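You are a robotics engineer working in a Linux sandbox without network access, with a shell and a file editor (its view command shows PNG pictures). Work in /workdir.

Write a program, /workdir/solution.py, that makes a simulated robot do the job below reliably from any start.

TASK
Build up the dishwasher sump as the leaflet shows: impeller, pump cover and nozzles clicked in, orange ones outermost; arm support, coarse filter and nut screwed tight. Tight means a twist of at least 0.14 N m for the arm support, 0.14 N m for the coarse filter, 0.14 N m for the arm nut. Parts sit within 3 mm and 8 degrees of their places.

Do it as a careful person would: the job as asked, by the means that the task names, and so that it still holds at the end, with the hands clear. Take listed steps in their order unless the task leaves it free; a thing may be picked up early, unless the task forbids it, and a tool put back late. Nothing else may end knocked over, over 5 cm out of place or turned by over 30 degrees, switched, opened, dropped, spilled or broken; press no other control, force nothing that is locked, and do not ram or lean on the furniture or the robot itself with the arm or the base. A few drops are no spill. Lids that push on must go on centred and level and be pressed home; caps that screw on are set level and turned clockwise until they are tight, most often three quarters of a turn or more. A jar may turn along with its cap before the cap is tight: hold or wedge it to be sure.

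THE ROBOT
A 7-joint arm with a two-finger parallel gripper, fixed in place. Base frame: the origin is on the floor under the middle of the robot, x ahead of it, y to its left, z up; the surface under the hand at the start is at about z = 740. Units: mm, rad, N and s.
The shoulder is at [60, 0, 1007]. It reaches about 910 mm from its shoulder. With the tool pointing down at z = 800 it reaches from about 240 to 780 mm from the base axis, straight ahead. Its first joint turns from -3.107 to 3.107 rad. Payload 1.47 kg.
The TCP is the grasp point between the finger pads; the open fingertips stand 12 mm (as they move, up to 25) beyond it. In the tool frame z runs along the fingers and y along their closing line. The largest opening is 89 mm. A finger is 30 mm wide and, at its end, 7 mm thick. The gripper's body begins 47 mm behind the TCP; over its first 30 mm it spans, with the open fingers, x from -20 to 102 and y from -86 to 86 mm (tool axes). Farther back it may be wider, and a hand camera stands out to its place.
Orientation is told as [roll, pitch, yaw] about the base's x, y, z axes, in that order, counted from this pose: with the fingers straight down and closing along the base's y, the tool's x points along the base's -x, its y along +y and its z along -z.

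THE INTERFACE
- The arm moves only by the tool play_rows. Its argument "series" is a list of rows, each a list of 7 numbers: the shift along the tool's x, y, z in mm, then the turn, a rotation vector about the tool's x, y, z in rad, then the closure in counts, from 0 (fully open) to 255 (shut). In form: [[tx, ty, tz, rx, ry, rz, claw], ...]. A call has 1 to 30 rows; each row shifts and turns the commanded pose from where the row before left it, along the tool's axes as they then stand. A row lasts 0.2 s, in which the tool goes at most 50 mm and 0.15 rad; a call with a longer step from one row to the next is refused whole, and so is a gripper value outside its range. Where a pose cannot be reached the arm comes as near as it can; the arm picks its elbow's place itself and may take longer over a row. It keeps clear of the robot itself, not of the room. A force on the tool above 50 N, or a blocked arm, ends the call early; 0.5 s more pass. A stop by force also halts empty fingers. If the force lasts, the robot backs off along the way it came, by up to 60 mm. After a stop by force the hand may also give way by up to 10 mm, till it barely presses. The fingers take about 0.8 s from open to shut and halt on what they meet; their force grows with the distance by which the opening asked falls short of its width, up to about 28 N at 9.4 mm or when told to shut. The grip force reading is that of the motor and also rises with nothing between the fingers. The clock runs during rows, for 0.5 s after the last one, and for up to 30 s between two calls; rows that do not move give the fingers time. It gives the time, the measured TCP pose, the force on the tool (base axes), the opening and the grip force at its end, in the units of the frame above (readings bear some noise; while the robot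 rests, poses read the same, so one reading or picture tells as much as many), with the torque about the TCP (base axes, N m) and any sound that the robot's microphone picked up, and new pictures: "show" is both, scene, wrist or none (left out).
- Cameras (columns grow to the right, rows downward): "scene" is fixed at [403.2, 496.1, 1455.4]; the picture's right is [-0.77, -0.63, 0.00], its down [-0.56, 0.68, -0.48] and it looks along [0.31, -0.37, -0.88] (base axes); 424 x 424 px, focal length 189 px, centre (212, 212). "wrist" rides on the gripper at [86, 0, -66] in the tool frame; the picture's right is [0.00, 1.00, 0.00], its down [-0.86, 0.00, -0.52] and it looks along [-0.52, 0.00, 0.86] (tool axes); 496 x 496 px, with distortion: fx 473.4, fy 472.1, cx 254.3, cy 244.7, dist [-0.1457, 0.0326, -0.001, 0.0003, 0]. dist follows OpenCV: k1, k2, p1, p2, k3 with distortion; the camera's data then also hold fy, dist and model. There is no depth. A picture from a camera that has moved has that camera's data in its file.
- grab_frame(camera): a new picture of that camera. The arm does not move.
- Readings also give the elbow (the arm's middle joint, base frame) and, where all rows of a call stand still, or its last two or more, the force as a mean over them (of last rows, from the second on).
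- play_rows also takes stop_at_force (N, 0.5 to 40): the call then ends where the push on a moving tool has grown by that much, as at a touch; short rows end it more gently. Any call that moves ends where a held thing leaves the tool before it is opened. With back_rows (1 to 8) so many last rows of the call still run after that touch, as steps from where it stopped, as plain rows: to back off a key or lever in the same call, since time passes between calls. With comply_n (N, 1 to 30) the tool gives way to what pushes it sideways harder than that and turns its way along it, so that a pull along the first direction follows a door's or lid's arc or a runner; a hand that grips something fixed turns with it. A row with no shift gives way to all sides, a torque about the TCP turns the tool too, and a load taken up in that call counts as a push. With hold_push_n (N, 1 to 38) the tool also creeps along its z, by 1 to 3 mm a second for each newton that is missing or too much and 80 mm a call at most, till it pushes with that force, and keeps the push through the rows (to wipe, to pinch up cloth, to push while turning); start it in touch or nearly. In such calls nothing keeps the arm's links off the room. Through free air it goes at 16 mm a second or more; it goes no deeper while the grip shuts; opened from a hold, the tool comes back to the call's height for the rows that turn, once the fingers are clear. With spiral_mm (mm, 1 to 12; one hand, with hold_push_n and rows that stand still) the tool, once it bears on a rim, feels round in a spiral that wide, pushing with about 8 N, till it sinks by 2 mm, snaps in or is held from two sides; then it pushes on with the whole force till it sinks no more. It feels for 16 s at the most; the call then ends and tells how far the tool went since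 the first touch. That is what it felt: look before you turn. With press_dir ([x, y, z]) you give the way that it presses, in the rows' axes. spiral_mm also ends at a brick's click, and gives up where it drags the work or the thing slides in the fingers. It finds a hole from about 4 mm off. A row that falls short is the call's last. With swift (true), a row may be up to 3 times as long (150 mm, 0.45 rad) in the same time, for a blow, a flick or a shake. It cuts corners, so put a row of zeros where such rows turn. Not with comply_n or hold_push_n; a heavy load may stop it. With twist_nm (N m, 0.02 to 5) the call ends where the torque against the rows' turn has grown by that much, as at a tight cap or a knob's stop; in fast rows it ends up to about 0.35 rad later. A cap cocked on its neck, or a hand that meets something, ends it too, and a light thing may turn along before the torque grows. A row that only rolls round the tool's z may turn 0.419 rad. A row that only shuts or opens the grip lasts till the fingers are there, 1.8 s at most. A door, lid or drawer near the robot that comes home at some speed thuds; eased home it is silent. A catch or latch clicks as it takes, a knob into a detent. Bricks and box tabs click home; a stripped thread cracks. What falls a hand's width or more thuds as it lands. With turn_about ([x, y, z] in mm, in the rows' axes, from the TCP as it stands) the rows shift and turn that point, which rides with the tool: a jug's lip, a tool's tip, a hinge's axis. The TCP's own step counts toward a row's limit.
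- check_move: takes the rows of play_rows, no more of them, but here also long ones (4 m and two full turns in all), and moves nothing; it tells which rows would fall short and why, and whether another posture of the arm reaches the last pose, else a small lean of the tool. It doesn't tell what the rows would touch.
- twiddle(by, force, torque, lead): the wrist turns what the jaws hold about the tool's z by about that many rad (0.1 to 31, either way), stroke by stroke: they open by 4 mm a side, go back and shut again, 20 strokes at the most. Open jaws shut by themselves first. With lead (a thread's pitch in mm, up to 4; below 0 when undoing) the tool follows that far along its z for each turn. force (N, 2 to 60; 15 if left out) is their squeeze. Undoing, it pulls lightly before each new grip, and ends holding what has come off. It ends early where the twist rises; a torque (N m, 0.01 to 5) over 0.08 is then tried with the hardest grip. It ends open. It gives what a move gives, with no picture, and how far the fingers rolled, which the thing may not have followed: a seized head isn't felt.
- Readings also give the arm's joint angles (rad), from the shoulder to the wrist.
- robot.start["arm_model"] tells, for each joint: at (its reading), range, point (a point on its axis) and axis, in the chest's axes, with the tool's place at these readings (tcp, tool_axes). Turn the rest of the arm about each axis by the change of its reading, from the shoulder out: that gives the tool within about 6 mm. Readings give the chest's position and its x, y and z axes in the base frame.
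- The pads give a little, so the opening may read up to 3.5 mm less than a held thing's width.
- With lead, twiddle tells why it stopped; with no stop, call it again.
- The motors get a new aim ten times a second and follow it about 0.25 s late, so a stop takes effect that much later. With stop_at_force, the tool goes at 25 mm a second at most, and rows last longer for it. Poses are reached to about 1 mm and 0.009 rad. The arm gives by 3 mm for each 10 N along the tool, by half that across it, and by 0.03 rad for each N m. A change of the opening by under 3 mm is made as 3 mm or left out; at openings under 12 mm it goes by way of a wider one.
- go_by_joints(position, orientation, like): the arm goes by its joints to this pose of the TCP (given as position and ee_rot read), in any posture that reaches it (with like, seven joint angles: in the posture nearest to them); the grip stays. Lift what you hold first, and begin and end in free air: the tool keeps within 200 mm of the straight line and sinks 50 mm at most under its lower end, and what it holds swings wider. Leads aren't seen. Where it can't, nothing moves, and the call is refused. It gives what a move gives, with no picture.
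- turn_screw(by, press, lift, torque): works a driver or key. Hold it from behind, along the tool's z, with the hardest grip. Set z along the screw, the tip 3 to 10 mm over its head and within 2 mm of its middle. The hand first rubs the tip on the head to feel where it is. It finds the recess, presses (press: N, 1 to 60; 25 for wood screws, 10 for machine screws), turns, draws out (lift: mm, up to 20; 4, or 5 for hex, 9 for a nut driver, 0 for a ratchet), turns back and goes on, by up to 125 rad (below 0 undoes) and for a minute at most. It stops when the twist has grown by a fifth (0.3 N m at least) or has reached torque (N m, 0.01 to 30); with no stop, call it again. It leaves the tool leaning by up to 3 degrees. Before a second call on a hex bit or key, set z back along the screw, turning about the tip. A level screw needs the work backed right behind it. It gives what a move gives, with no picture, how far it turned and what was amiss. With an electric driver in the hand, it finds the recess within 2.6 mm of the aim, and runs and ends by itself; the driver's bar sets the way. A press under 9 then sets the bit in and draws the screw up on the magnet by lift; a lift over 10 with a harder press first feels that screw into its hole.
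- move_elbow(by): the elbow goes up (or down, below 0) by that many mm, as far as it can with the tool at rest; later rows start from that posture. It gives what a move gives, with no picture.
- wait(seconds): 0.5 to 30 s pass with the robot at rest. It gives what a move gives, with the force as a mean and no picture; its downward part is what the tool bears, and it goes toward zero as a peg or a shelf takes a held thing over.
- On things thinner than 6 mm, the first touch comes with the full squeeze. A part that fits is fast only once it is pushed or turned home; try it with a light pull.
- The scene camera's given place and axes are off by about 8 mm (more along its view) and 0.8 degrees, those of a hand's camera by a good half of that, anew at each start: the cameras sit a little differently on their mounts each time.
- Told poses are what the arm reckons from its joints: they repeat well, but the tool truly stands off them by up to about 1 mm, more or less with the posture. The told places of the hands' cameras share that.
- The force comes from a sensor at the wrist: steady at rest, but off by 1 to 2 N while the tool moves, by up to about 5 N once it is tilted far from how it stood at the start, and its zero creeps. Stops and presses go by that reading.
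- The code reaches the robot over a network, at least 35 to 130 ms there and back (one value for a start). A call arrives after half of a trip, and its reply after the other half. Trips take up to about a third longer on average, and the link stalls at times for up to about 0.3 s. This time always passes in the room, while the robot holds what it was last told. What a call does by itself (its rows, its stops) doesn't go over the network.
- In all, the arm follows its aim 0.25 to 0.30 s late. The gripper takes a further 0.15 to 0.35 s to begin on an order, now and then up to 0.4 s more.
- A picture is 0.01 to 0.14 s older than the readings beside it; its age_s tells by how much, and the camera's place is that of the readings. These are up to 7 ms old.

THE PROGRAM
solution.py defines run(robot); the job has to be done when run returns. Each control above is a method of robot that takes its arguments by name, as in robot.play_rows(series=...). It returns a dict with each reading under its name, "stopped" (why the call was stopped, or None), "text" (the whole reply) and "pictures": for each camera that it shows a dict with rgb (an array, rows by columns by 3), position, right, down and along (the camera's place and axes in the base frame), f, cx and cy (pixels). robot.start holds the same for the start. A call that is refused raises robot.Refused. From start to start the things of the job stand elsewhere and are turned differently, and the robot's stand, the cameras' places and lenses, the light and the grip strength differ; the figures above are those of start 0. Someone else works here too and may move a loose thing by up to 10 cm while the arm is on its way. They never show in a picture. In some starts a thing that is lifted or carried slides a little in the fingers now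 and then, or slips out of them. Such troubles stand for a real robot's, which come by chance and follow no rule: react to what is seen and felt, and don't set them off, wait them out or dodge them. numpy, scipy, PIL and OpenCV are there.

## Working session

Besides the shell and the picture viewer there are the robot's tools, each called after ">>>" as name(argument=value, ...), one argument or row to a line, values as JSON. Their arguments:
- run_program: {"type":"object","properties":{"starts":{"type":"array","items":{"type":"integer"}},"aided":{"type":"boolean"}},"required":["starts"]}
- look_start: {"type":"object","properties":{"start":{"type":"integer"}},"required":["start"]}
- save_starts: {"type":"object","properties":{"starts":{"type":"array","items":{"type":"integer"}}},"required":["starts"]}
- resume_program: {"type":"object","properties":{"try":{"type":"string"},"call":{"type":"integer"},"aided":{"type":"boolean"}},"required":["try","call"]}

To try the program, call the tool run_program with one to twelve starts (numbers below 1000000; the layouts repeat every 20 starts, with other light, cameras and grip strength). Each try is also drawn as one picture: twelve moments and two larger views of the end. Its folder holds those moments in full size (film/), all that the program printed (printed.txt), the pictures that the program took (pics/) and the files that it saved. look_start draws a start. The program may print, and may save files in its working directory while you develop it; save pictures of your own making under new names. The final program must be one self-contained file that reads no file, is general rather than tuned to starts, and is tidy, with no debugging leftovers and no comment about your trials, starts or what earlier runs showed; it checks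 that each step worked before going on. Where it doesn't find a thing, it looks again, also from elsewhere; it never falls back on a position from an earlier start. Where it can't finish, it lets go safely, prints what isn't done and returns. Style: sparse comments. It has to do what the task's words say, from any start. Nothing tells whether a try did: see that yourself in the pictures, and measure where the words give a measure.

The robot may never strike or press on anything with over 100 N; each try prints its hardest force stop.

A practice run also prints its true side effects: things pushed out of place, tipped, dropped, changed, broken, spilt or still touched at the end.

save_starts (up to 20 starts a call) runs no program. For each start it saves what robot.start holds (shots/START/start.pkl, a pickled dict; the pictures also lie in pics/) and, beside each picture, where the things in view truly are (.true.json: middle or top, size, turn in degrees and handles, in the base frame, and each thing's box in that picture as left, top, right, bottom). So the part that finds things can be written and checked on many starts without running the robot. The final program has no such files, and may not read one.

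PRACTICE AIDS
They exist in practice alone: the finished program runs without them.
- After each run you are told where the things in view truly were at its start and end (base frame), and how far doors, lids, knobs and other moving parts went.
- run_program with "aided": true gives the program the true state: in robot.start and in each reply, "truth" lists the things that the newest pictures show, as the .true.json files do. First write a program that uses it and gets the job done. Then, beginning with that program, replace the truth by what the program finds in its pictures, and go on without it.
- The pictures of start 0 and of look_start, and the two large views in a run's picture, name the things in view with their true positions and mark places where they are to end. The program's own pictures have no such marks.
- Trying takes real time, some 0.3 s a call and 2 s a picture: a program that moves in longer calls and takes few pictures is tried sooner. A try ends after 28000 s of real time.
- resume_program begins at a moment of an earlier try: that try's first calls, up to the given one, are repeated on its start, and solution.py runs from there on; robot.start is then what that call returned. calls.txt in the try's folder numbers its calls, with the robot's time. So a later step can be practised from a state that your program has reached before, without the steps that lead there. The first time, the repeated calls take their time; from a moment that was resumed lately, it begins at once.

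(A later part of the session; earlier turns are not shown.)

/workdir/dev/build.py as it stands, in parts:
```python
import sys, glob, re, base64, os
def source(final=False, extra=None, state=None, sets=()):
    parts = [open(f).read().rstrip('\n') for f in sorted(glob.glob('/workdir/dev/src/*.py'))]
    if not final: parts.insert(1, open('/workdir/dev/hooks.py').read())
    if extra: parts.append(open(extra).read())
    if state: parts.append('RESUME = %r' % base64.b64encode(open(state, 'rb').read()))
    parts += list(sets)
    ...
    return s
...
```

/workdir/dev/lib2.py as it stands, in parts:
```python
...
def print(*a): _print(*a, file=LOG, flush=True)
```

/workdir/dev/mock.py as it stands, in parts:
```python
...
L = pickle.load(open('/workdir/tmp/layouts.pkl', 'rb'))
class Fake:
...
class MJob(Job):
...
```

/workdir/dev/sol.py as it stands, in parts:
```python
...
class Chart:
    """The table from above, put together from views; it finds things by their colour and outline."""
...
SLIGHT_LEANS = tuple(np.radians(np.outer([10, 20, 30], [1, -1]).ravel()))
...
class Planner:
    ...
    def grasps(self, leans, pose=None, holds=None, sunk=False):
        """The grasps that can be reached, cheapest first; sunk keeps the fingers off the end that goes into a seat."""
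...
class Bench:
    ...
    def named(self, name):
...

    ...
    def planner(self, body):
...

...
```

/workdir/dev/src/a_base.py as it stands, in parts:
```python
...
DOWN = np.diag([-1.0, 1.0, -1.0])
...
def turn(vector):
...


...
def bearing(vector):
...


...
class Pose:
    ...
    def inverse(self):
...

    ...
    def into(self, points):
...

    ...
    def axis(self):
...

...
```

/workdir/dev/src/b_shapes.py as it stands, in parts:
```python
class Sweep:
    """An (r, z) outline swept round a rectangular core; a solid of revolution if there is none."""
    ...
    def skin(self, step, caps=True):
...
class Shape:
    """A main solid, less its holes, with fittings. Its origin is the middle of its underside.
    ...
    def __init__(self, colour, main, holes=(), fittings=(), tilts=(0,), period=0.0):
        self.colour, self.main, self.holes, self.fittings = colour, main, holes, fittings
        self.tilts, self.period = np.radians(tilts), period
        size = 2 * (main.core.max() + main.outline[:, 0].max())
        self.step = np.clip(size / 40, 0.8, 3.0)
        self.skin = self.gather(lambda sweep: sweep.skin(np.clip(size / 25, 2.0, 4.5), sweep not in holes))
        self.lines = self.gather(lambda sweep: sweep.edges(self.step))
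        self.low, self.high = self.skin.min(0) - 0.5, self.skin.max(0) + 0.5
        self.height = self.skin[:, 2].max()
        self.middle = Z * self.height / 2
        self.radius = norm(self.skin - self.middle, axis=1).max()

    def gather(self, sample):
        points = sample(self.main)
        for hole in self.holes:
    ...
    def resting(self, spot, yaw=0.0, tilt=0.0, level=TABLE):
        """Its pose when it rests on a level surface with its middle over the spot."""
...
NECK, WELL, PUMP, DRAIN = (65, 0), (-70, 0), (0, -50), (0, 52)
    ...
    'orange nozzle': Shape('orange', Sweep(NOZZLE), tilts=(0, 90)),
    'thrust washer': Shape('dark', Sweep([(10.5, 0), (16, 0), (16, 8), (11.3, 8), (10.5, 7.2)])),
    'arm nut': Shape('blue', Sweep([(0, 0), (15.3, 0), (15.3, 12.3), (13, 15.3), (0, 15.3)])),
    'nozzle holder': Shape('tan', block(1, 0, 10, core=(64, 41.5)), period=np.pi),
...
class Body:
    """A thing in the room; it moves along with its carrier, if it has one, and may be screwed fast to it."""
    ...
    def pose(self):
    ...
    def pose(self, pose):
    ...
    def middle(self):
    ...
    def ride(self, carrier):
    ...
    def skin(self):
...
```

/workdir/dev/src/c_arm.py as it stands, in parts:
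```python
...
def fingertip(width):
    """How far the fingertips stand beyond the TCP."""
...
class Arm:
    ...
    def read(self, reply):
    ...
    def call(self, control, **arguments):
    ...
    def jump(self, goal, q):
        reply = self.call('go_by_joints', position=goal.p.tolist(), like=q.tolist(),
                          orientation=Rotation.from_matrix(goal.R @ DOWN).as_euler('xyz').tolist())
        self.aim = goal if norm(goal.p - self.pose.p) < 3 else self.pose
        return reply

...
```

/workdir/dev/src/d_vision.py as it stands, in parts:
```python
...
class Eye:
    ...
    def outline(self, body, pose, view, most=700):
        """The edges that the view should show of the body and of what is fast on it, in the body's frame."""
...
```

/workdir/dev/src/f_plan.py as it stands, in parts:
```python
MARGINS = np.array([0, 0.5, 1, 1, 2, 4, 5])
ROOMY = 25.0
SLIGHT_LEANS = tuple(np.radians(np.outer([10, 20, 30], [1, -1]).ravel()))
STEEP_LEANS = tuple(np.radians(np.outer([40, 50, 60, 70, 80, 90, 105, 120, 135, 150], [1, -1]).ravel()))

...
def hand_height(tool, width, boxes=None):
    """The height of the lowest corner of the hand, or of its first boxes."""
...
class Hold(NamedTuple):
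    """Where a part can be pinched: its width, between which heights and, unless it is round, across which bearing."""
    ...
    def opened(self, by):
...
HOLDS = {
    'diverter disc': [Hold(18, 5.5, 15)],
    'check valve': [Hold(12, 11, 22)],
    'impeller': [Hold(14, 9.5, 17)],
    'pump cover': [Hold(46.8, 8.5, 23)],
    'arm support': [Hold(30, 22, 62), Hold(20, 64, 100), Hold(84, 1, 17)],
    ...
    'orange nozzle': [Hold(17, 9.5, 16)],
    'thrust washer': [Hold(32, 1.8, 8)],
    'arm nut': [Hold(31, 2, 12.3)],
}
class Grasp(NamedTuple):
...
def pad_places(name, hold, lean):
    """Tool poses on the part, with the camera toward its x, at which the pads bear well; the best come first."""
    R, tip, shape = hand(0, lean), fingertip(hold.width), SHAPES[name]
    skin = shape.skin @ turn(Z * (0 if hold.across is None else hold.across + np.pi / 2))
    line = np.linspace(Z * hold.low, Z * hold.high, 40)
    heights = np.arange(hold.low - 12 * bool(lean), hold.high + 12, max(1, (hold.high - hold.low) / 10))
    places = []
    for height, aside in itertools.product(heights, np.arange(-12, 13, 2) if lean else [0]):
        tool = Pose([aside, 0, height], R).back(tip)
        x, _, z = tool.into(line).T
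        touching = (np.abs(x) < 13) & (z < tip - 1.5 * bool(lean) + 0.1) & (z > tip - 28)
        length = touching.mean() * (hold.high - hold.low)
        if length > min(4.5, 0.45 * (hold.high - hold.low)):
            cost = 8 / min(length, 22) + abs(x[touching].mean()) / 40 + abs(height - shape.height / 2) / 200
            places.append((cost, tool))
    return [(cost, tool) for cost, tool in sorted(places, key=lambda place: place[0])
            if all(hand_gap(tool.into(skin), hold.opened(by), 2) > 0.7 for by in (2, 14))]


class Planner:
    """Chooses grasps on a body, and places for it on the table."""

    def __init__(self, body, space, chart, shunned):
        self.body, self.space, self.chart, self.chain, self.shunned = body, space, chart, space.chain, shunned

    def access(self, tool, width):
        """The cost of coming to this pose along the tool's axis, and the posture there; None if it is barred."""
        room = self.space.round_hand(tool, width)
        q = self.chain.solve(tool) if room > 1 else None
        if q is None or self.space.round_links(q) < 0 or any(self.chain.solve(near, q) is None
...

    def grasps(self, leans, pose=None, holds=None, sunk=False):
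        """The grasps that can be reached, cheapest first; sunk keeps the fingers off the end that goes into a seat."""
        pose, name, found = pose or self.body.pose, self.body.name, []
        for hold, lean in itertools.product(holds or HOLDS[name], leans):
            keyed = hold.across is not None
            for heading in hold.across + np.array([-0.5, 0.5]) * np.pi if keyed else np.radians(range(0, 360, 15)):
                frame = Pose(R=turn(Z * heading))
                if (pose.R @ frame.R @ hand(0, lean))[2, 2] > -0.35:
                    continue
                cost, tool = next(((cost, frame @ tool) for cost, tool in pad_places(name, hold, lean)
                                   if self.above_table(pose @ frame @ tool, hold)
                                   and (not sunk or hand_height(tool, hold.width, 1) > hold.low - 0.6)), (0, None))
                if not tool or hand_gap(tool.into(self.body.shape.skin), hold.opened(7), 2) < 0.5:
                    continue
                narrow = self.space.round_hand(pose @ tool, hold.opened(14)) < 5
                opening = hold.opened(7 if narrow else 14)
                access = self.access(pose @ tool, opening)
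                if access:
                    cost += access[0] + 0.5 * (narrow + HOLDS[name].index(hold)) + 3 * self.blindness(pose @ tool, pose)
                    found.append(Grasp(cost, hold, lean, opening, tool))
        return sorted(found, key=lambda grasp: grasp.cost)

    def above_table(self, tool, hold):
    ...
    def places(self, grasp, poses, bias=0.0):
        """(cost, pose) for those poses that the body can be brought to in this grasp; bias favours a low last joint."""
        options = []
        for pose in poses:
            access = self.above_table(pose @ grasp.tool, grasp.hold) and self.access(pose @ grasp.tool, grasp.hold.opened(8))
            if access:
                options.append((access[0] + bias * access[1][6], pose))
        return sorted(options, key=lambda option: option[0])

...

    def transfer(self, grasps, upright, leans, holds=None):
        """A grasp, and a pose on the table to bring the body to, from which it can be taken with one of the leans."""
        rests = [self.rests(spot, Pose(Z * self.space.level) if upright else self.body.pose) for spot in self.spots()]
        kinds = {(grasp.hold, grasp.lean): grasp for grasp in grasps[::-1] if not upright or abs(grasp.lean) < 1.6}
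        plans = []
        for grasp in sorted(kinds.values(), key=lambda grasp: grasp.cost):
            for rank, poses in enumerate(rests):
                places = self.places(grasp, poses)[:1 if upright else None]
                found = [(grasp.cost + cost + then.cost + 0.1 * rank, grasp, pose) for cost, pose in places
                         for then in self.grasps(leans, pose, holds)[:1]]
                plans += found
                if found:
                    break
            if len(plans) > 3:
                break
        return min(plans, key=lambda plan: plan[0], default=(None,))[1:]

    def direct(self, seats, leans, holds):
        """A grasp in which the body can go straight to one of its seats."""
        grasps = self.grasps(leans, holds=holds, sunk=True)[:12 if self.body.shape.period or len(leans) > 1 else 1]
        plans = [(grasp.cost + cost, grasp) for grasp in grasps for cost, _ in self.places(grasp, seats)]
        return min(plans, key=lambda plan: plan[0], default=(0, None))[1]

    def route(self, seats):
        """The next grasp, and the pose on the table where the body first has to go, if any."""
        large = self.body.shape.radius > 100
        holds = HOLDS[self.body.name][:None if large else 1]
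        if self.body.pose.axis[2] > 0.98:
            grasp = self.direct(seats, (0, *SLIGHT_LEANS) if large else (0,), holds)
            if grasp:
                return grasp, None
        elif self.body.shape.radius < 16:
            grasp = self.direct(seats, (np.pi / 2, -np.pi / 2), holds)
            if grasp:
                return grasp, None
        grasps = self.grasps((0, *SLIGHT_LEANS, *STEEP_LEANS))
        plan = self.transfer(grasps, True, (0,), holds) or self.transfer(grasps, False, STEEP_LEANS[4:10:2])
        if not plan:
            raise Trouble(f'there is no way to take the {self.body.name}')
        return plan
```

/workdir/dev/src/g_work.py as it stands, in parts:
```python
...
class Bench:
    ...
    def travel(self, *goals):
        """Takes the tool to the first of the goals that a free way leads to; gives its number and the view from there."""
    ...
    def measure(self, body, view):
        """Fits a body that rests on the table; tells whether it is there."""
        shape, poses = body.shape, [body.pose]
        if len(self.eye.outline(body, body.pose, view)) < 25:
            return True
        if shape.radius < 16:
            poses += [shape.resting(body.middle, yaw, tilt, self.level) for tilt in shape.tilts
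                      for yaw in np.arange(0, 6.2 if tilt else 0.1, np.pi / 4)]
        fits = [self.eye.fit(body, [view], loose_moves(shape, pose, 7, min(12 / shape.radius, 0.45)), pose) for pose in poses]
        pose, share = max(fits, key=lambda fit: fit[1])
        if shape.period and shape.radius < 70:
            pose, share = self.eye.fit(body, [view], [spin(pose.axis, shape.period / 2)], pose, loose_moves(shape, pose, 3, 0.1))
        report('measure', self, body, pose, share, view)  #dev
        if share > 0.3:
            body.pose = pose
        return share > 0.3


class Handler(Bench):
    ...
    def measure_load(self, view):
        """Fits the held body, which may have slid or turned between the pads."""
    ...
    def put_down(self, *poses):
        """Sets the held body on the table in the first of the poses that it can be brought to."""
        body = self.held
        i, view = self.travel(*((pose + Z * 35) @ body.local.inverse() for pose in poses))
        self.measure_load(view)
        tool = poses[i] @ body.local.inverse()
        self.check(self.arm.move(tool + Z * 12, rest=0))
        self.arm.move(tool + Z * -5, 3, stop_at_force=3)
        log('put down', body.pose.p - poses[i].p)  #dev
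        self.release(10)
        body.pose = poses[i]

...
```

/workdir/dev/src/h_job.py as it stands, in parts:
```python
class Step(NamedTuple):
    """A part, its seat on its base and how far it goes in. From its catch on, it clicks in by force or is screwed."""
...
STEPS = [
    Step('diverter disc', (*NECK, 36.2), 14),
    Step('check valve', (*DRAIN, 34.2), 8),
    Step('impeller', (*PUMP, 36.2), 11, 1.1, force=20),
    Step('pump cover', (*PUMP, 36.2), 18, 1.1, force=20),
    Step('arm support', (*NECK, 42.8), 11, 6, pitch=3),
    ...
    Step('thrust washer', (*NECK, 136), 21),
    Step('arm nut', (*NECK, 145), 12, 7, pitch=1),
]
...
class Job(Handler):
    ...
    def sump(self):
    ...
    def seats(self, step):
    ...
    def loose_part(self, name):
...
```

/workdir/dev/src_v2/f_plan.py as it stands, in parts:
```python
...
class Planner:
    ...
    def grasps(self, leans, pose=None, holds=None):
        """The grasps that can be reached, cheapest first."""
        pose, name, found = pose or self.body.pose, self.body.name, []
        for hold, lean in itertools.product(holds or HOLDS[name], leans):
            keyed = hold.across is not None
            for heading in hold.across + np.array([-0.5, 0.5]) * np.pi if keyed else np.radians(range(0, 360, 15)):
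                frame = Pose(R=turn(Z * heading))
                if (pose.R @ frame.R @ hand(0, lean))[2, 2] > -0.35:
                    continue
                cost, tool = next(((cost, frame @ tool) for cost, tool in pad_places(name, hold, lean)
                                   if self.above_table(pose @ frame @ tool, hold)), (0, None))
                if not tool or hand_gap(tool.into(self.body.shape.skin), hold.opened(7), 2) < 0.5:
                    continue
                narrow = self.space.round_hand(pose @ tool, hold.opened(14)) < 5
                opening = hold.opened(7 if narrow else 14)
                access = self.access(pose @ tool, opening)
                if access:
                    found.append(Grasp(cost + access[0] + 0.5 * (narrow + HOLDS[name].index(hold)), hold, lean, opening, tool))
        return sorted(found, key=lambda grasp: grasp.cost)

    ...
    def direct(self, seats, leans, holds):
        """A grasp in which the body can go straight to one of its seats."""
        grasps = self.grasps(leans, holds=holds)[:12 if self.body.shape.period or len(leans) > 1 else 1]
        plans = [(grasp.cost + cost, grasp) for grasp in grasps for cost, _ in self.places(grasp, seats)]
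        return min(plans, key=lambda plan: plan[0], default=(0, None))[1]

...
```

```bash
cd /workdir/dev; cat off.py | head -60; cat tune.py; cat t20.py; cat mock.py
```

```text
import sys, glob, json, time; sys.path.insert(0, '/workdir/dev')
import build, os; open('/workdir/dev/sol%d.tmp' % os.getpid(), 'w').write(build.source()); os.replace('/workdir/dev/sol%d.tmp' % os.getpid(), '/workdir/dev/sol.py')
from sol import *
import sol
from mont import mont
def load(f, eye):
    d = pickle.load(open(f, 'rb')); v = View(d['pic'], Pose(d['p'], d['R']), d['width'], eye); v.d = d; return v
def fitsize(im, s):
    f = s / max(im.shape[:2]); return cv2.resize(im, None, fx=f, fy=f, interpolation=cv2.INTER_AREA if f < 1 else cv2.INTER_CUBIC)
NAMES = {'dishwasher sump': 'sump', 'pump impeller': 'impeller'}
MOUNTS = pickle.load(open('/workdir/tmp/mounts.pkl', 'rb'))
def scene(d):
    eye = Eye(); eye.mount = Pose(*MOUNTS[d]); eye.calibrated = True
    T = json.load(open(d + '/truth.json'))
    for t in T: t['name'] = NAMES.get(t['name'], t['name'])
    return eye, T, [load(f, eye) for f in sorted(glob.glob(d + '/v*.pkl'))]
DIRS = sorted(glob.glob('/workdir/runs/01[01]_start*'))
class _Rob:
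    class Refused(Exception): pass
def job_from(f, q=None):
    """A job (without a robot) and the view, from a report's pickle."""
    d = pickle.load(open(f, 'rb')); s = d['state']; r = _Rob()
    r.start = {**s['start'], 't': 0, 'position': d['p'], 'ee_rot': Rotation.from_matrix(d['R'] @ DOWN).as_euler('xyz'), 'joint angles': np.zeros(7), 'width': d['width'], 'force': [0, 0, 0], 'ft_torque': [0, 0, 0]}
    job = Job(r); job.start = s['start']; restore(job, s); job.done = s['done']; job.arm.q = job.chain.solve(job.arm.pose)
    job.held = next((b for b in job.eye.bodies if b.carrier is job.arm), None)
    v = View(d['pic'], job.arm.pose, d['width'], job.eye); TRUTH['now'] = d['truth']
    return job, v, None if d['body'] is None else job.eye.bodies[d['body']]
def pic_views(run, eye, first=1, count=12, width=88.8):
    out = []
    for f in sorted(glob.glob(run + '/pics/*_wrist.json'))[first:first + count]:
        j = json.load(open(f)); pic = dict(j); pic['rgb'] = cv2.imread(f[:-4] + 'png')[..., ::-1].copy()
        cam = Pose(j['position'], Rotation.from_matrix(np.array([j['right'], j['down'], j['along']]).T).as_matrix())
        out.append(View(pic, cam @ CAMERA.inverse(), width, eye))
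    return out
from off import *
import sys
def S(name, P):
    g = lambda k: P[k]
    if name == 'arm support':
        return Shape('dark', Sweep([(0, P['zi']), (P['ri'], P['zi']), (P['ri'], P['ci']), (P['rm'], 0), (P['R'], 0), (P['R'], P['zc']), (P['Rc'], P['zt']), (P['rf'], P['zt']), (P['rf'], P['zf']), (P['rs'], P['zf']),
                       (P['rs'], P['zs0']), (P['rs1'], P['zs']), (P['rb'], P['zs']), (P['rb'], P['zb0']), (P['rb1'], P['zb']), (0, P['zb'])]), tilts=(0, P['tilt']))
    if name == 'fine filter':
        return Shape('grey', Sweep([(P['ri'], 0), (P['r'], 0), (P['r'], P['z1']), (P['R'], P['z1']), (P['R'], P['H']), (P['ri'], P['H'])]), tilts=(0, 90))
    if name == 'coarse filter':
        return Shape('blue', Sweep([(0, P['z1']), (P['ri'], P['z1']), (P['ri'], 0), (P['r'], 0), (P['r'], P['z1']), (P['R'], P['z1']), (P['R'], P['z2']), (0, P['z2'])]),
        fittings=[block(1, P['z2'], P['H'], core=(P['a'], P['b']))], tilts=(0, P['tilt']), period=np.pi)
    if name.endswith('nozzle'):
        return Shape(name.split()[0], Sweep([(0, 0), (P['r0'], 0), (P['r'], P['z0']), (P['r'], P['z1']), (P['R'], P['z1']), (P['R'], P['z2']), (P['rt'], P['H']), (P['rh'], P['H']), (0, P['H'])]), tilts=(0, 90))
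    if name == 'bearing ring':
        return Shape('white', Sweep([(P['ri'], 0), (P['R'], 0), (P['R'], P['H']), (P['rc'], P['H']), (P['ri'], P['zc'])]))
    if name == 'check valve':
        return Shape('red', Sweep([(0, 0), (P['r0'], 0), (P['R'], P['z0']), (P['R'], P['z1']), (P['r'], P['z1']), (P['r'], P['z2']), (P['rt'], P['H']), (0, P['H'])]), tilts=(0, 102))
    if name == 'pump cover':
        return Shape('dark', Sweep([(0, 0), (P['R'], 0), (P['R'], P['z']), (P['r'], P['H']), (0, P['H'])]))
    if name == 'impeller':
        return Shape('white', Sweep([(P['ri'], 0), (P['R'], 0), (P['R'], P['z1']), (P['r'], P['z1']), (P['r'], P['z2']), (P['rt'], P['H']), (P['ri'], P['H'])]))
P0 = {'arm support': dict(zi=14, ri=38.0, ci=1.3, rm=39.3, R=42, zc=16.5, Rc=40.5, zt=18, rf=15, zf=63, rs=10, zs0=101.5, rs1=8.7, zs=103, rb=4, zb0=112.3, rb1=3.3, zb=113, tilt=110.8),
      'fine filter': dict(ri=36, r=39, z1=76, R=40, H=86),
      'coarse filter': dict(z1=82.4, ri=21.5, r=24, R=41, z2=85.7, H=101, a=21, b=4.5, tilt=78),
      'blue nozzle': dict(r0=4, z0=0.8, r=4.8, z1=7, R=8.5, z2=16, rt=6, H=19.3, rh=1.8),
      'bearing ring': dict(ri=10.4, R=18, H=10, rc=11.4, zc=9),
      'check valve': dict(r0=8, R=9.3, z0=1.3, z1=6, r=6, z2=22.4, rt=4.5, H=23.9),
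      'pump cover': dict(R=23.4, z=23.5, r=21.9, H=25),
      'impeller': dict(ri=2.8, R=19.5, z1=2.5, r=7, z2=17, rt=6, H=18)}
name = sys.argv[1]; P = dict(P0[name]); most = int(sys.argv[2]) if len(sys.argv) > 2 else 16
cases = []
for f in sorted(glob.glob('/workdir/runs/01[5-9]_*/o*_%s.jpg' % name.replace(' ', ''))):
    kind = f.split('/')[-1].split('_')[1]
    if kind not in ('measure', 'closed', 'slid'): continue
    cases.append((kind, f[:f.rindex('/') + 5] + '.pkl'))
cases = cases[::max(1, len(cases) // most)]
data = []
SHAPES[name] = S(name, P)
for kind, f in cases:
    job, v, b = job_from(f); x, y, z = job.arm.pose.R.T
    job.eye.bodies = [o for o in job.eye.bodies if o is b]
    moves = loose_moves(b.shape, b.pose, 5, 0.1) if kind == 'measure' else [slide(x, 4), slide(z, 6), spin(y, 0.1)]
    fine = [] if kind == 'measure' else [slide(y, 1), spin(x, 0.02)] + [spin(b.pose.axis, 0.05)] * bool(b.shape.period)
    pose, sh = job.eye.fit(b, [v], moves, fine=fine)
    data.append([job, v, b, np.array([*moves, *fine]), pose, kind])
def score(P, keep=False):
    shape = S(name, P); tot = []
    for d in data:
        job, v, b, moves, pose, kind = d; b.shape = shape
        if kind == 'measure':
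            lying = pose.axis[2] < 0.99
            pose = shape.resting(pose.out(shape.middle), bearing(pose.axis) if lying else pose.yaw, shape.tilts[1] if lying else 0, job.level) if not (shape.period and lying) else pose + Z * (job.level - pose.out(shape.skin)[:, 2].min())
        pose, sh = job.eye.refine(b, pose, [v], moves, 1.0); tot.append(sh)
        if keep: d[4] = pose
    return np.array(tot)
best = score(P, True); print(len(data), 'start', best.round(2), best.mean())
for step in (0.8, 0.4, 0.4, 0.2):
    for k in P:
        for sgn in (1, -1):
            moved = False
            while True:
                Q = dict(P); Q[k] = round(P[k] + sgn * step, 2)
                s = score(Q)
                if s.mean() > best.mean() + 0.002: P = Q; best = score(P, True); moved = True
                else: break
            if moved: break
    print(step, '%.3f' % best.mean(), P, flush=True)
print(best.round(2), [d[5][0] for d in data])
ims = [fitsize(overlay(d[0].eye, d[2], d[4], d[1], 2), 330) for d in data[:12]]
mont(ims, '/workdir/tmp/tune_%s.png' % name.replace(' ', ''), 4)
from off import *
import sys
ims=[]
for f in sys.argv[1:]:
    job,v,b=job_from(f)
    im=overlay(job.eye,b,b.pose,v,2,False)
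    raw=cv2.resize((255*(v.rgb[...,::-1]/255.)**.55).astype(np.uint8),None,fx=2,fy=2,interpolation=cv2.INTER_CUBIC)
    e=job.eye.outline(b,b.pose,v); _,px,_=job.eye.image(e,b.pose,v)
    lo,hi=(np.maximum(px.min(0)-25,0)*2).astype(int),((px.max(0)+25)*2).astype(int)
    ims+= [fitsize(raw[lo[1]:hi[1],lo[0]:hi[0]],480),fitsize(im[lo[1]:hi[1],lo[0]:hi[0]],480)]
mont(ims,'/workdir/tmp/m.png',4)
from off import *
import traceback
L = pickle.load(open('/workdir/tmp/layouts.pkl', 'rb'))
class Fake:
    class Refused(Exception): pass
    def __init__(s, k):
        s.start = pickle.load(open(f'/workdir/shots/{k}/start.pkl', 'rb')); s.chain = Chain(s.start); s.q = np.array(s.start['joint angles']); s.pose = s.chain.forward(s.q)[0]; s.t = 0; s.w = OPEN; s.n = 0; s.notes = []
    def reply(s): s.n += 1; return dict(t=s.t, position=s.pose.p.round(2).tolist(), ee_rot=Rotation.from_matrix(s.pose.R @ DOWN).as_euler('xyz'), width=s.w, force=[0, 0, 0], ft_torque=[0, 0, 0], stopped=None, text='', **{'joint angles': s.q})
    def play_rows(s, series, **o):
        assert len(series) <= 30
        for r in series:
            assert norm(r[:3]) <= 50 and (norm(r[3:6]) <= 0.15 or (not any(r[:5]) and abs(r[5]) < .419)), r
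            s.pose = s.pose @ Pose(r[:3], turn(r[3:6])); q = s.chain.solve(s.pose, s.q); s.t += 0.2
            if q is None: s.notes.append('noik@%s' % STEPS[min(s.job.done, len(STEPS) - 1)].part)
            else: s.q = q
            s.w = OPEN - .35 * r[6] if r[6] < 255 else s.next_width
        s.t += .6; return s.reply()
    def go_by_joints(s, position, orientation, like):
        s.q = np.array(like); s.pose = s.chain.forward(s.q)[0]; s.t += 3; s.notes.append('jump@%s' % STEPS[s.job.done].part); return s.reply()
sol.seated = lambda *a: None; NOTES = []; sol.log = lambda *a: NOTES.append(a) if a[0] in ('TROUBLE', 'route') else None; sol.PROBE = False; sol.checkpoint = lambda j: None; sol.report = lambda *a: None
class MJob(Job):
    def look(s, r=None): return None
    def measure(s, b, v): return True
    def measure_load(s, v): return 1
    def fit_sump(s, *a): return True
    def fit_spray_arm(s, *a): return True
    def screw(s, *a): pass
    def press(s, *a): pass
    def explore(s): pass
    def slide_in(s, body, seat): s.arm.move(seat @ body.local.inverse())
    def lower(s, body, goal, step): s.arm.move(goal @ body.local.inverse())
    def close_on(s, b, g): s.arm.robot.next_width = g.hold.width; s.picks += 1; return super().close_on(b, g)
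if __name__ == '__main__':
  for k in map(int, sys.argv[1:]):
    r = Fake(k); job = r.job = MJob(r); job.picks = 0; t0 = time.time()
    job.eye.bodies = [Body(n, Pose(p, R)) for n, p, R in L[k]['bodies']]; job.chart = Chart.__new__(Chart); job.chart.table = L[k]['table']; job.eye.calibrated = True
    job.eye.fit = lambda body, *a, **k: (body.pose, 1.0)
    if k == 19: b = min(job.named('blue nozzle'), key=lambda b: norm(b.middle - job.named('coarse filter')[0].middle)); b.pose = b.shape.resting(np.array([415., 314]))
    if k in (7, 9): b = min(job.named('blue nozzle'), key=lambda b: norm(b.middle[:2] - {7: (533, 450), 9: (235, 395)}[k])); b.pose = b.shape.resting(b.middle, np.radians({7: 95, 9: 0}[k]), np.pi / 2)
    B = job.eye.bodies; job.eye.bodies = []; job.arm.move(job.arm.pose + Z * (1120 - job.arm.pose.p[2])); NOTES.clear(); n = len(job.survey()); job.eye.bodies = B
    try: job.work(); res = 'ok'
    except Trouble as t: res = 'FAIL %s: %s %s' % (STEPS[job.done].part, t, [f.name for f in traceback.extract_tb(t.__traceback__)][2:])
    print(k, res, 'views', n, 'picks', job.picks, 'calls', r.n, 'sim %.0f' % r.t, 'cpu %.0f' % (time.time() - t0), sorted(set(r.notes)), [str(a[1]) for a in NOTES if a[0] == 'TROUBLE'], [(a[1], round(a[4])) for a in NOTES if a[0] == 'route' and 'nozzle' in a[1] and a[4]], flush=True)
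```

```bash
cd /workdir/dev; export OMP_NUM_THREADS=1 OPENBLAS_NUM_THREADS=1; R=../runs/021_start45; python3 t20.py $R/o140.pkl $R/o146.pkl $R/o134.pkl $R/o136.pkl
```

```text
(no output)
```

View /workdir/tmp/m.png

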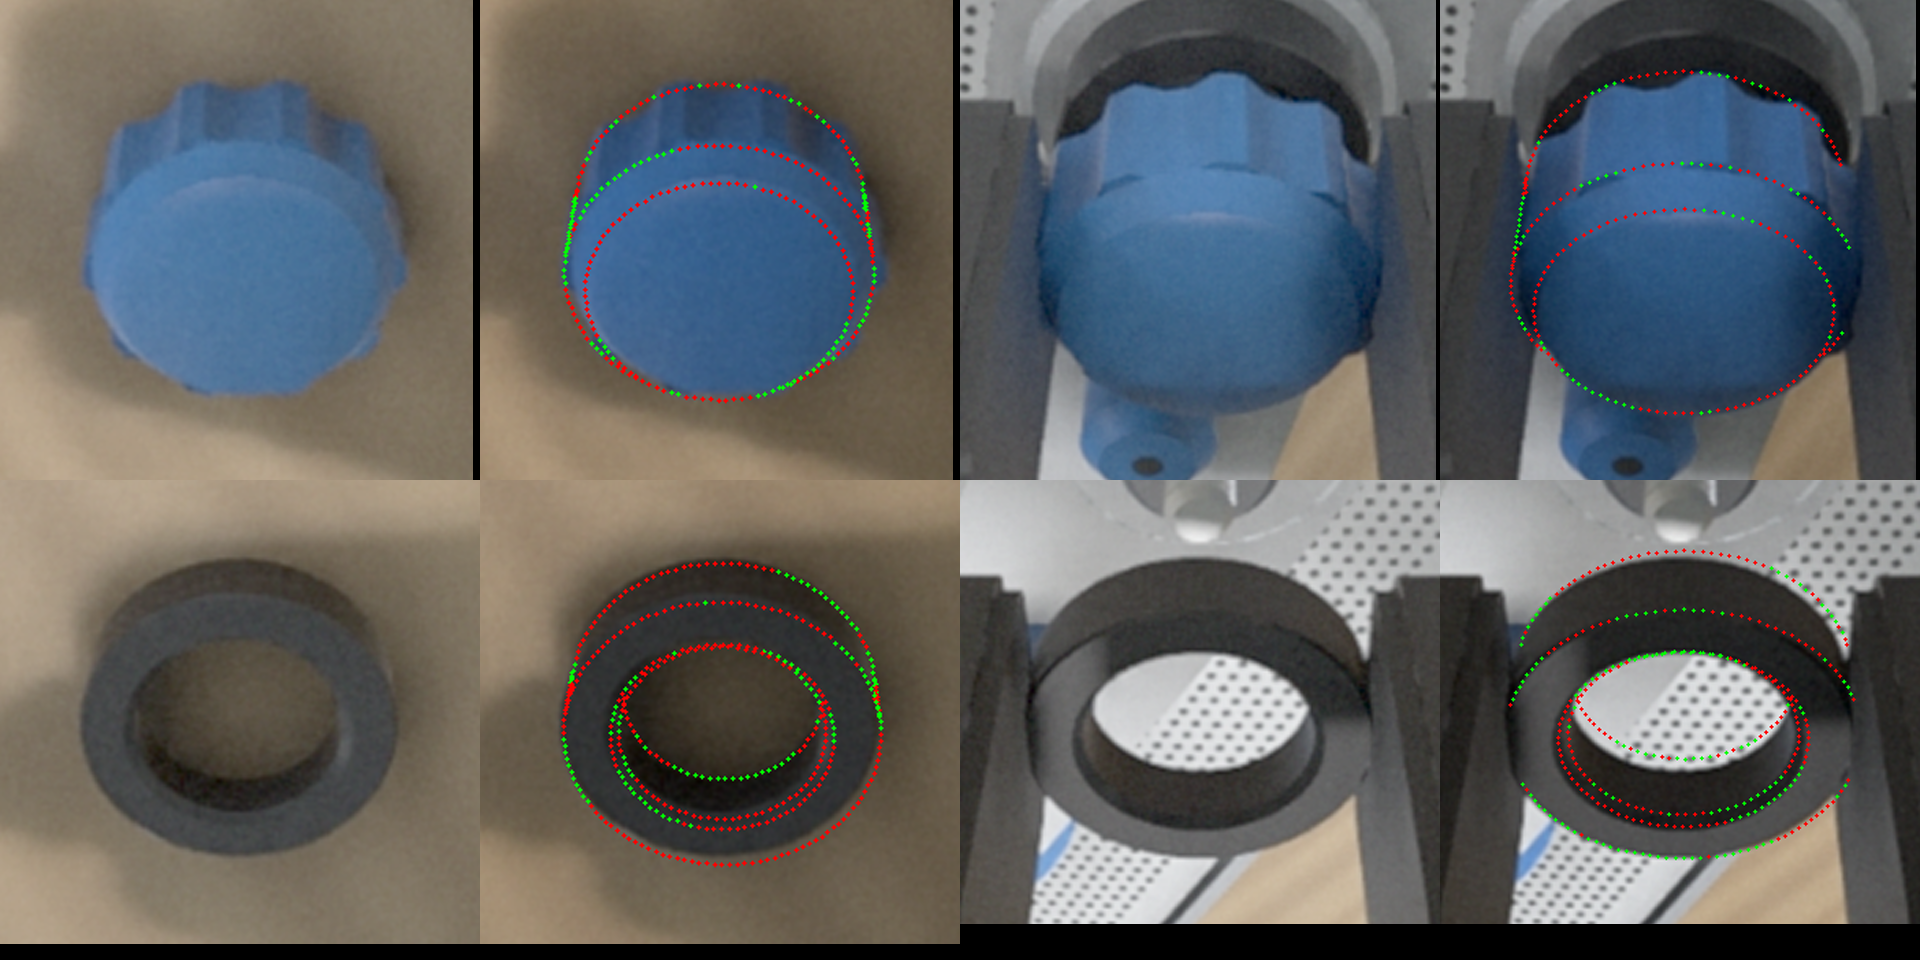

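```bash
cd /workdir/dev; export OMP_NUM_THREADS=1 OPENBLAS_NUM_THREADS=1; python3 - <<'E'
s=open('tune.py').read()
s=s.replace("    if name == 'impeller':","""    if name == 'arm nut':
        return Shape('blue', Sweep([(0, 0), (P['R0'], 0), (P['R'], P['z']), (P['r'], P['H']), (0, P['H'])]))
    if name == 'thrust washer':
        return Shape('dark', Sweep([(P['ri'], 0), (P['R'], 0), (P['R'], P['H']), (P['rc'], P['H']), (P['ri'], P['zc'])]))
    if name == 'impeller':""",1)
s=s.replace("P0 = {","P0 = {'arm nut': dict(R0=15.3, R=15.3, z=13, r=13, H=16.5), 'thrust washer': dict(ri=10.5, R=16, H=8, rc=11.3, zc=7.2), ")
s=s.replace("runs/01[5-9]_*","runs/0[12][0-9]_*").replace("('measure', 'closed', 'slid')","('measure', 'closed', 'slid', 'regrip')")
open('tune.py','w').write(s)
E
(timeout 500 python3 tune.py "arm nut" > ../tmp/tn.txt 2>&1 &  timeout 500 python3 tune.py "thrust washer" > ../tmp/tw.txt 2>&1; wait); cat ../tmp/tn.txt ../tmp/tw.txt
```

```text
14 start [0.51 0.49 0.44 0.47 0.51 0.49 0.58 0.56 0.5  0.53 0.52 0.55 0.58 0.64] 0.5269314344360932
0.8 0.544 {'R0': 15.3, 'R': 15.3, 'z': 13, 'r': 13, 'H': 15.7}
0.4 0.573 {'R0': 15.7, 'R': 15.3, 'z': 13, 'r': 13, 'H': 15.7}
0.4 0.573 {'R0': 15.7, 'R': 15.3, 'z': 13, 'r': 13, 'H': 15.7}
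0.2 0.591 {'R0': 15.5, 'R': 15.3, 'z': 13, 'r': 13, 'H': 15.7}
[0.6  0.61 0.57 0.58 0.58 0.58 0.61 0.58 0.57 0.58 0.59 0.58 0.57 0.67] ['m', 'c', 's', 'm', 'c', 's', 'r', 'r', 'r', 'r', 'r', 'r', 'r', 'r']
12 start [0.68 0.6  0.64 0.63 0.57 0.6  0.68 0.62 0.66 0.65 0.57 0.57] 0.6212532790780788
0.8 0.626 {'ri': 10.5, 'R': 16, 'H': 8, 'rc': 10.5, 'zc': 7.2}
0.4 0.667 {'ri': 10.5, 'R': 15.6, 'H': 7.6, 'rc': 10.5, 'zc': 6.8}
0.4 0.677 {'ri': 10.5, 'R': 15.6, 'H': 7.2, 'rc': 10.5, 'zc': 6.8}
0.2 0.730 {'ri': 10.5, 'R': 15.8, 'H': 7.0, 'rc': 10.5, 'zc': 6.6}
[0.78 0.73 0.83 0.71 0.68 0.68 0.79 0.72 0.82 0.71 0.63 0.67] ['m', 'c', 's', 'm', 'c', 's', 'm', 'c', 's', 'm', 'c', 's']
```

```bash
cd /workdir/dev; export OMP_NUM_THREADS=1 OPENBLAS_NUM_THREADS=1; python3 - <<'E'
s=open('src/b_shapes.py').read()
s=s.replace("Sweep([(10.5, 0), (16, 0), (16, 8), (11.3, 8), (10.5, 7.2)])","Sweep([(10.5, 0), (15.8, 0), (15.8, 7.4), (10.8, 7.4), (10.5, 7)])")
s=s.replace("Sweep([(0, 0), (15.3, 0), (15.3, 12.3), (13, 15.3), (0, 15.3)])","Sweep([(0, 0), (15.4, 0), (15.4, 13), (13, 15.9), (0, 15.9)])")
open('src/b_shapes.py','w').write(s)
s=open('src/f_plan.py').read()
s=s.replace("[Hold(32, 1.8, 8)]","[Hold(32, 1.8, 7.4)]").replace("[Hold(31, 2, 12.3)]","[Hold(31.5, 2.5, 13)]")
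open('src/f_plan.py','w').write(s)
s=open('src/h_job.py').read()
s=s.replace("Step('arm nut', (*NECK, 145), 12, 7, pitch=1)","Step('arm nut', (*NECK, 144.3), 12.5, 7.7, pitch=1.25)")
open('src/h_job.py','w').write(s)
E
cat > t31.py <<'E'
from mock import *
# for each layout and nozzle seat: can a lying nozzle go in with a level tool?
for k in map(int, sys.argv[1:]):
    r = Fake(k); job = r.job = MJob(r)
    job.eye.bodies = [Body(n, Pose(p, R)) for n, p, R in L[k]['bodies']]; job.chart = Chart.__new__(Chart); job.chart.table = L[k]['table']
    out = []
    for i, step in enumerate(STEPS[:16]):
        body = job.loose_part(step.part)
        if step.base == 'spray arm':
            arm = job.named('spray arm')[0]; arm.pose = Pose(arm.pose.p, turn(Z * (job.sump.pose.yaw + np.pi * (step.seat[0] > 0))))
            body.pose = body.shape.resting(np.array([450., 0]), 0, np.pi / 2)
            P = job.planner(body); hold = HOLDS[body.name][0]; res = []
            for lean in (np.pi / 2, -np.pi / 2):
                tool = next(t for c, t in pad_places(body.name, hold, lean) if hand_height(t, hold.width, 1) > hold.low - 0.6 and t.into(body.shape.skin)[:, 2].max() > fingertip(17) + 1.5)
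                pl = P.places(Grasp(0, hold, lean, 31, tool), job.seats(step)); res.append('%d/%.1f' % (len(pl), pl[0][0] if pl else 0))
            out.append(res[0])
        body.pose = job.seats(step)[0]; body.ride(job.named(step.base)[0])
    print(k, job.sump.pose.p.round(), round(np.degrees(job.sump.pose.yaw)), out, res, flush=True)
E
python3 t31.py $(seq 0 19)
```

```text
0 [549.  -6. 740.] -88 ['0/0.0', '0/0.0', '4/5.0', '0/0.0', '0/0.0', '4/5.0'] ['4/5.0', '0/0.0']
1 [516.  28. 740.] -93 ['0/0.0', '1/7.1', '5/5.0', '0/0.0', '1/7.1', '5/5.0'] ['5/5.0', '0/0.0']
2 [428. 385. 740.] -51 ['0/0.0', '1/6.7', '5/4.9', '0/0.0', '1/6.7', '5/4.9'] ['5/4.9', '0/0.0']
3 [612. 158. 740.] 92 ['1/6.0', '0/0.0', '4/4.9', '1/6.0', '0/0.0', '4/4.9'] ['4/4.9', '0/0.0']
4 [513. 363. 740.] 43 ['3/4.7', '6/4.8', '10/4.9', '3/4.7', '6/4.8', '10/4.9'] ['10/4.9', '0/0.0']
5 [537.  66. 740.] -81 ['0/0.0', '0/0.0', '5/5.0', '0/0.0', '0/0.0', '5/5.0'] ['5/5.0', '0/0.0']
6 [581.   2. 740.] -92 ['0/0.0', '1/7.0', '5/4.8', '0/0.0', '1/7.0', '5/4.8'] ['5/4.8', '0/0.0']
7 [651. 101. 740.] -90 ['0/0.0', '2/6.1', '4/4.8', '0/0.0', '2/6.1', '4/4.8'] ['4/4.8', '0/0.0']
8 [642. 223. 740.] -102 ['2/5.5', '4/5.3', '4/4.8', '2/5.5', '4/5.3', '4/4.8'] ['4/4.8', '0/0.0']
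9 [444. 112. 740.] -89 ['0/0.0', '1/6.7', '5/5.1', '0/0.0', '1/6.7', '5/5.1'] ['5/5.1', '0/0.0']
10 [592.  61. 740.] -88 ['0/0.0', '1/6.7', '4/4.9', '0/0.0', '1/6.7', '4/4.9'] ['4/4.9', '0/0.0']
11 [505.  98. 740.] -91 ['0/0.0', '1/6.5', '4/5.0', '0/0.0', '1/6.5', '4/5.0'] ['4/5.0', '0/0.0']
12 [615.  -4. 740.] -90 ['0/0.0', '1/6.9', '5/4.7', '0/0.0', '1/6.9', '5/4.7'] ['5/4.7', '0/0.0']
13 [580. 208. 740.] -90 ['1/5.9', '2/5.8', '5/4.7', '1/5.9', '2/5.8', '5/4.7'] ['5/4.7', '0/0.0']
14 [601. 100. 740.] -90 ['0/0.0', '2/6.4', '5/4.7', '0/0.0', '2/6.4', '5/4.7'] ['5/4.7', '0/0.0']
15 [665. 143. 740.] -104 ['2/5.7', '3/5.5', '5/4.6', '2/5.7', '3/5.5', '5/4.6'] ['5/4.6', '0/0.0']
16 [567. 196. 740.] -89 ['1/6.1', '2/5.8', '5/4.8', '1/6.1', '2/5.8', '5/4.8'] ['5/4.8', '0/0.0']
17 [487.  -4. 740.] -6 ['6/5.0', '8/5.2', '10/5.3', '6/5.0', '8/5.2', '10/5.3'] ['10/5.3', '0/0.0']
18 [481.  25. 740.] 91 ['0/0.0', '0/0.0', '6/5.1', '0/0.0', '0/0.0', '6/5.1'] ['6/5.1', '0/0.0']
19 [554.  34. 740.] -89 ['0/0.0', '1/7.1', '5/4.9', '0/0.0', '1/7.1', '5/4.9'] ['5/4.9', '0/0.0']
```

```bash
cd /workdir/dev; export OMP_NUM_THREADS=1 OPENBLAS_NUM_THREADS=1; python3 - <<'E'
s=open('src/f_plan.py').read()
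s=s.replace("[40, 50, 60, 70, 80, 90, 105, 120, 135, 150]","[40, 50, 60, 70, 77, 85, 97, 110, 130, 150]")
s=s.replace("""        if length > min(4.5, 0.45 * (hold.high - hold.low)):
""","""        high_enough = not shape.small or abs(lean) < FLATTEST or hand_height(tool, hold.width, 1) > hold.low - 1.5
        if length > min(4.5, 0.45 * (hold.high - hold.low)) and high_enough:
""")
s=s.replace("ROOMY = 25.0\n","ROOMY = 25.0\nFLATTEST = 1.29\n")
s=s.replace("""

class Planner:""","""

def tipped(shape, grasp, pose):
    \"\"\"How to let go of a part at a resting pose: the hand cannot lie flat, so a small part is left to right itself.\"\"\"
    if not shape.small or pose.axis[2] < 0.98:
        return pose
    foot = shape.main.outline[1, 0]
    angle = np.clip(abs(grasp.lean) - FLATTEST, 0, 0.6 * np.arctan(foot / shape.skin[:, 2].mean()))
    return pose @ Pose(Z * foot * np.sin(angle), turn(-np.sign(grasp.lean) * angle * grasp.tool.R[:, 1]))


class Planner:""")
s=s.replace("holds=None, sunk=False):","holds=None):").replace("cheapest first; sunk keeps the fingers off the end that goes into a seat.","cheapest first.")
s=s.replace("""                                   if self.above_table(pose @ frame @ tool, hold)
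                                   and (not sunk or hand_height(tool, hold.width, 1) > hold.low - 0.6)), (0, None))""","""                                   if self.above_table(pose @ frame @ tool, hold)), (0, None))""")
s=s.replace("""            access = self.above_table(pose @ grasp.tool, grasp.hold) and self.access(pose @ grasp.tool, grasp.hold.opened(8))
""","""            tool = tipped(self.body.shape, grasp, pose) @ grasp.tool
            access = self.above_table(tool, grasp.hold) and self.access(tool, grasp.hold.opened(8))
""")
s=s.replace("abs(grasp.lean) < 1.6}","abs(grasp.lean) < 1.8}").replace("holds=holds, sunk=True)","holds=holds)")
s=s.replace("""        elif self.body.shape.radius < 16:
            grasp = self.direct(seats, (np.pi / 2, -np.pi / 2), holds)
            if grasp:
                return grasp, None
""","")
s=s.replace("or self.transfer(grasps, False, STEEP_LEANS[4:10:2])","or self.transfer(grasps, False, righting)")
s=s.replace("        plan = self.transfer(grasps, True","        righting = STEEP_LEANS[10:14:2] if self.body.shape.small else STEEP_LEANS[4:10:2]\n        plan = self.transfer(grasps, True")
open('src/f_plan.py','w').write(s)
s=open('src/b_shapes.py').read()
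s=s.replace("""axis=1).max()

    def gather""","""axis=1).max()
        self.small = self.radius < 16

    def gather""")
open('src/b_shapes.py','w').write(s)
s=open('src/g_work.py').read()
s=s.replace("if shape.radius < 16:","if shape.small:")
s=s.replace("""        i, view = self.travel(*((pose + Z * 35) @ body.local.inverse() for pose in poses))
        self.measure_load(view)
        tool = poses[i] @ body.local.inverse()
""","""        goals = [tipped(body.shape, self.grasp, pose) for pose in poses]
        i, view = self.travel(*((goal + Z * 35) @ body.local.inverse() for goal in goals))
        self.measure_load(view)
        tool = goals[i] @ body.local.inverse()
""")
open('src/g_work.py','w').write(s)
s=open('src/c_arm.py').read()
s=s.replace("""        reply = self.call('go_by_joints', position=goal.p.tolist(), like=q.tolist(),
                          orientation=Rotation.from_matrix(goal.R @ DOWN).as_euler('xyz').tolist())
""","""        R = goal.R @ DOWN
        angles = [np.arctan2(R[2, 1], R[2, 2]), -np.arcsin(np.clip(R[2, 0], -1, 1)), bearing(R[:, 0])]
        reply = self.call('go_by_joints', position=goal.p.tolist(), orientation=[*map(float, angles)], like=q.tolist())
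""")
open('src/c_arm.py','w').write(s)
s=open('mock.py').read()
s=s.replace("[(a[1], round(a[4])) for a in NOTES if a[0] == 'route' and 'nozzle' in a[1] and a[4]]","[(a[1][:8], round(a[4])) for a in NOTES if a[0] == 'route' and a[4] and ('nozzle' in a[1] or abs(a[4]) > 35)]")
s=s.replace("    B = job.eye.bodies; job.eye.bodies = []","    if os.environ.get('LIE'):\n        for nm in ('check valve', 'orange nozzle'): b = job.named(nm)[0]; b.pose = b.shape.resting(b.middle, k * 2.4, b.shape.tilts[1])\n    B = job.eye.bodies; job.eye.bodies = []")
open('mock.py','w').write(s)
E
(timeout 550 python3 mock.py 9 7 > ../tmp/m1.txt 2>&1 & LIE=1 timeout 550 python3 mock.py 0 1 2 > ../tmp/m2.txt 2>&1; wait); cat ../tmp/m1.txt ../tmp/m2.txt
```

```text
9 ok views 12 picks 23 calls 250 sim 439 cpu 27 [] [] [('arm supp', 77), ('coarse f', 60), ('blue noz', 70), ('blue noz', 85)]
7 ok views 12 picks 26 calls 286 sim 506 cpu 34 ['jump@filter screen'] [] [('arm supp', 130), ('arm supp', 77), ('coarse f', 70), ('blue noz', 85)]
0 FAIL check valve: there is no way to take the check valve ['persist', 'carry_out', 'fetch', 'route'] views 12 picks 1 calls 25 sim 57 cpu 4 [] ['there is no way to take the check valve', 'there is no way to take the check valve', 'there is no way to take the check valve', 'there is no way to take the check valve'] []
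1 ok views 12 picks 25 calls 272 sim 500 cpu 28 [] [] [('check va', -97), ('check va', 97), ('arm supp', -110), ('arm supp', 77), ('coarse f', 70), ('orange n', 85)]
2 FAIL check valve: there is no way to take the check valve ['persist', 'carry_out', 'fetch', 'route'] views 12 picks 1 calls 24 sim 51 cpu 2 [] ['there is no way to take the check valve', 'there is no way to take the check valve', 'there is no way to take the check valve', 'there is no way to take the check valve'] []
```

```bash
cd /workdir/dev; export OMP_NUM_THREADS=1 OPENBLAS_NUM_THREADS=1; cat > t32.py <<'E'
from mock import *
for k in map(int, sys.argv[2:]):
    r = Fake(k); job = r.job = MJob(r)
    job.eye.bodies = [Body(n, Pose(p, R)) for n, p, R in L[k]['bodies']]; job.chart = Chart.__new__(Chart); job.chart.table = L[k]['table']
    b = job.named(sys.argv[1])[0]; b.pose = b.shape.resting(b.middle, k * 2.4, b.shape.tilts[1])
    P = job.planner(b); G = P.grasps((0, *SLIGHT_LEANS, *STEEP_LEANS))
    print(k, b.middle.round(), [(round(np.degrees(g.lean)), round(g.cost, 1), g.tool.p.round()) for g in G][:14])
    hold = HOLDS[b.name][0]
    if k == 0:
      for lean in STEEP_LEANS[6:16:2]: print(round(np.degrees(lean)), [(round(c, 2), t.p.round(1), round(hand_height(t, hold.width, 1), 1)) for c, t in pad_places(b.name, hold, lean)][:5], len(pad_places(b.name, hold, lean)))
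E
python3 t32.py "check valve" 0 1 2 3 4 5 6
```

```text
0 [331. -47. 748.] []
70 [(np.float64(0.96), array([-17.4,  -0. ,  30.6]), np.float64(8.0)), (np.float64(0.99), array([-15.4,  -0. ,  30.6]), np.float64(8.0)), (np.float64(1.02), array([-17.4,  -0. ,  31.7]), np.float64(9.1)), (np.float64(1.06), array([-13.4,  -0. ,  30.6]), np.float64(8.0)), (np.float64(1.1), array([-15.4,  -0. ,  31.7]), np.float64(9.1))] 27
77 [(np.float64(1.1), array([-18.3,  -0. ,  29.9]), np.float64(9.7)), (np.float64(1.15), array([-16.3,  -0. ,  29.9]), np.float64(9.7)), (np.float64(1.16), array([-20.3,  -0. ,  29.9]), np.float64(9.7)), (np.float64(1.22), array([-14.3,  -0. ,  29.9]), np.float64(9.7)), (np.float64(1.23), array([-18.3,  -0. ,  31. ]), np.float64(10.8))] 22
85 [(np.float64(1.15), array([-20.8,  -0. ,  27.6]), np.float64(10.5)), (np.float64(1.16), array([-18.8,  -0. ,  27.6]), np.float64(10.5)), (np.float64(1.19), array([-16.8,  -0. ,  27.6]), np.float64(10.5)), (np.float64(1.19), array([-14.8,  -0. ,  27.6]), np.float64(10.5)), (np.float64(1.22), array([-12.8,  -0. ,  27.6]), np.float64(10.5))] 23
97 [(np.float64(1.49), array([-12.7,  -0. ,  26.8]), np.float64(10.3)), (np.float64(1.54), array([-14.7,  -0. ,  26.8]), np.float64(10.3)), (np.float64(1.6), array([-16.7,  -0. ,  26.8]), np.float64(10.3)), (np.float64(1.66), array([-18.7,  -0. ,  26.8]), np.float64(10.3)), (np.float64(1.73), array([-20.7,  -0. ,  26.8]), np.float64(10.3))] 12
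110 [] 0
1 [ 368. -286.  748.] [(-97, np.float64(2.2), array([-23.,  -0.,  27.]))]
2 [765. 177. 748.] []
3 [ 371. -224.  748.] [(-97, np.float64(2.2), array([-23.,  -0.,  27.]))]
4 [800. 155. 748.] [(-97, np.float64(2.8), array([-23.,  -0.,  27.]))]
5 [ 614. -153.  748.] [(-97, np.float64(4.7), array([-23.,  -0.,  27.]))]
6 [ 411. -293.  748.] [(97, np.float64(2.7), array([-23.,  -0.,  27.]))]
```

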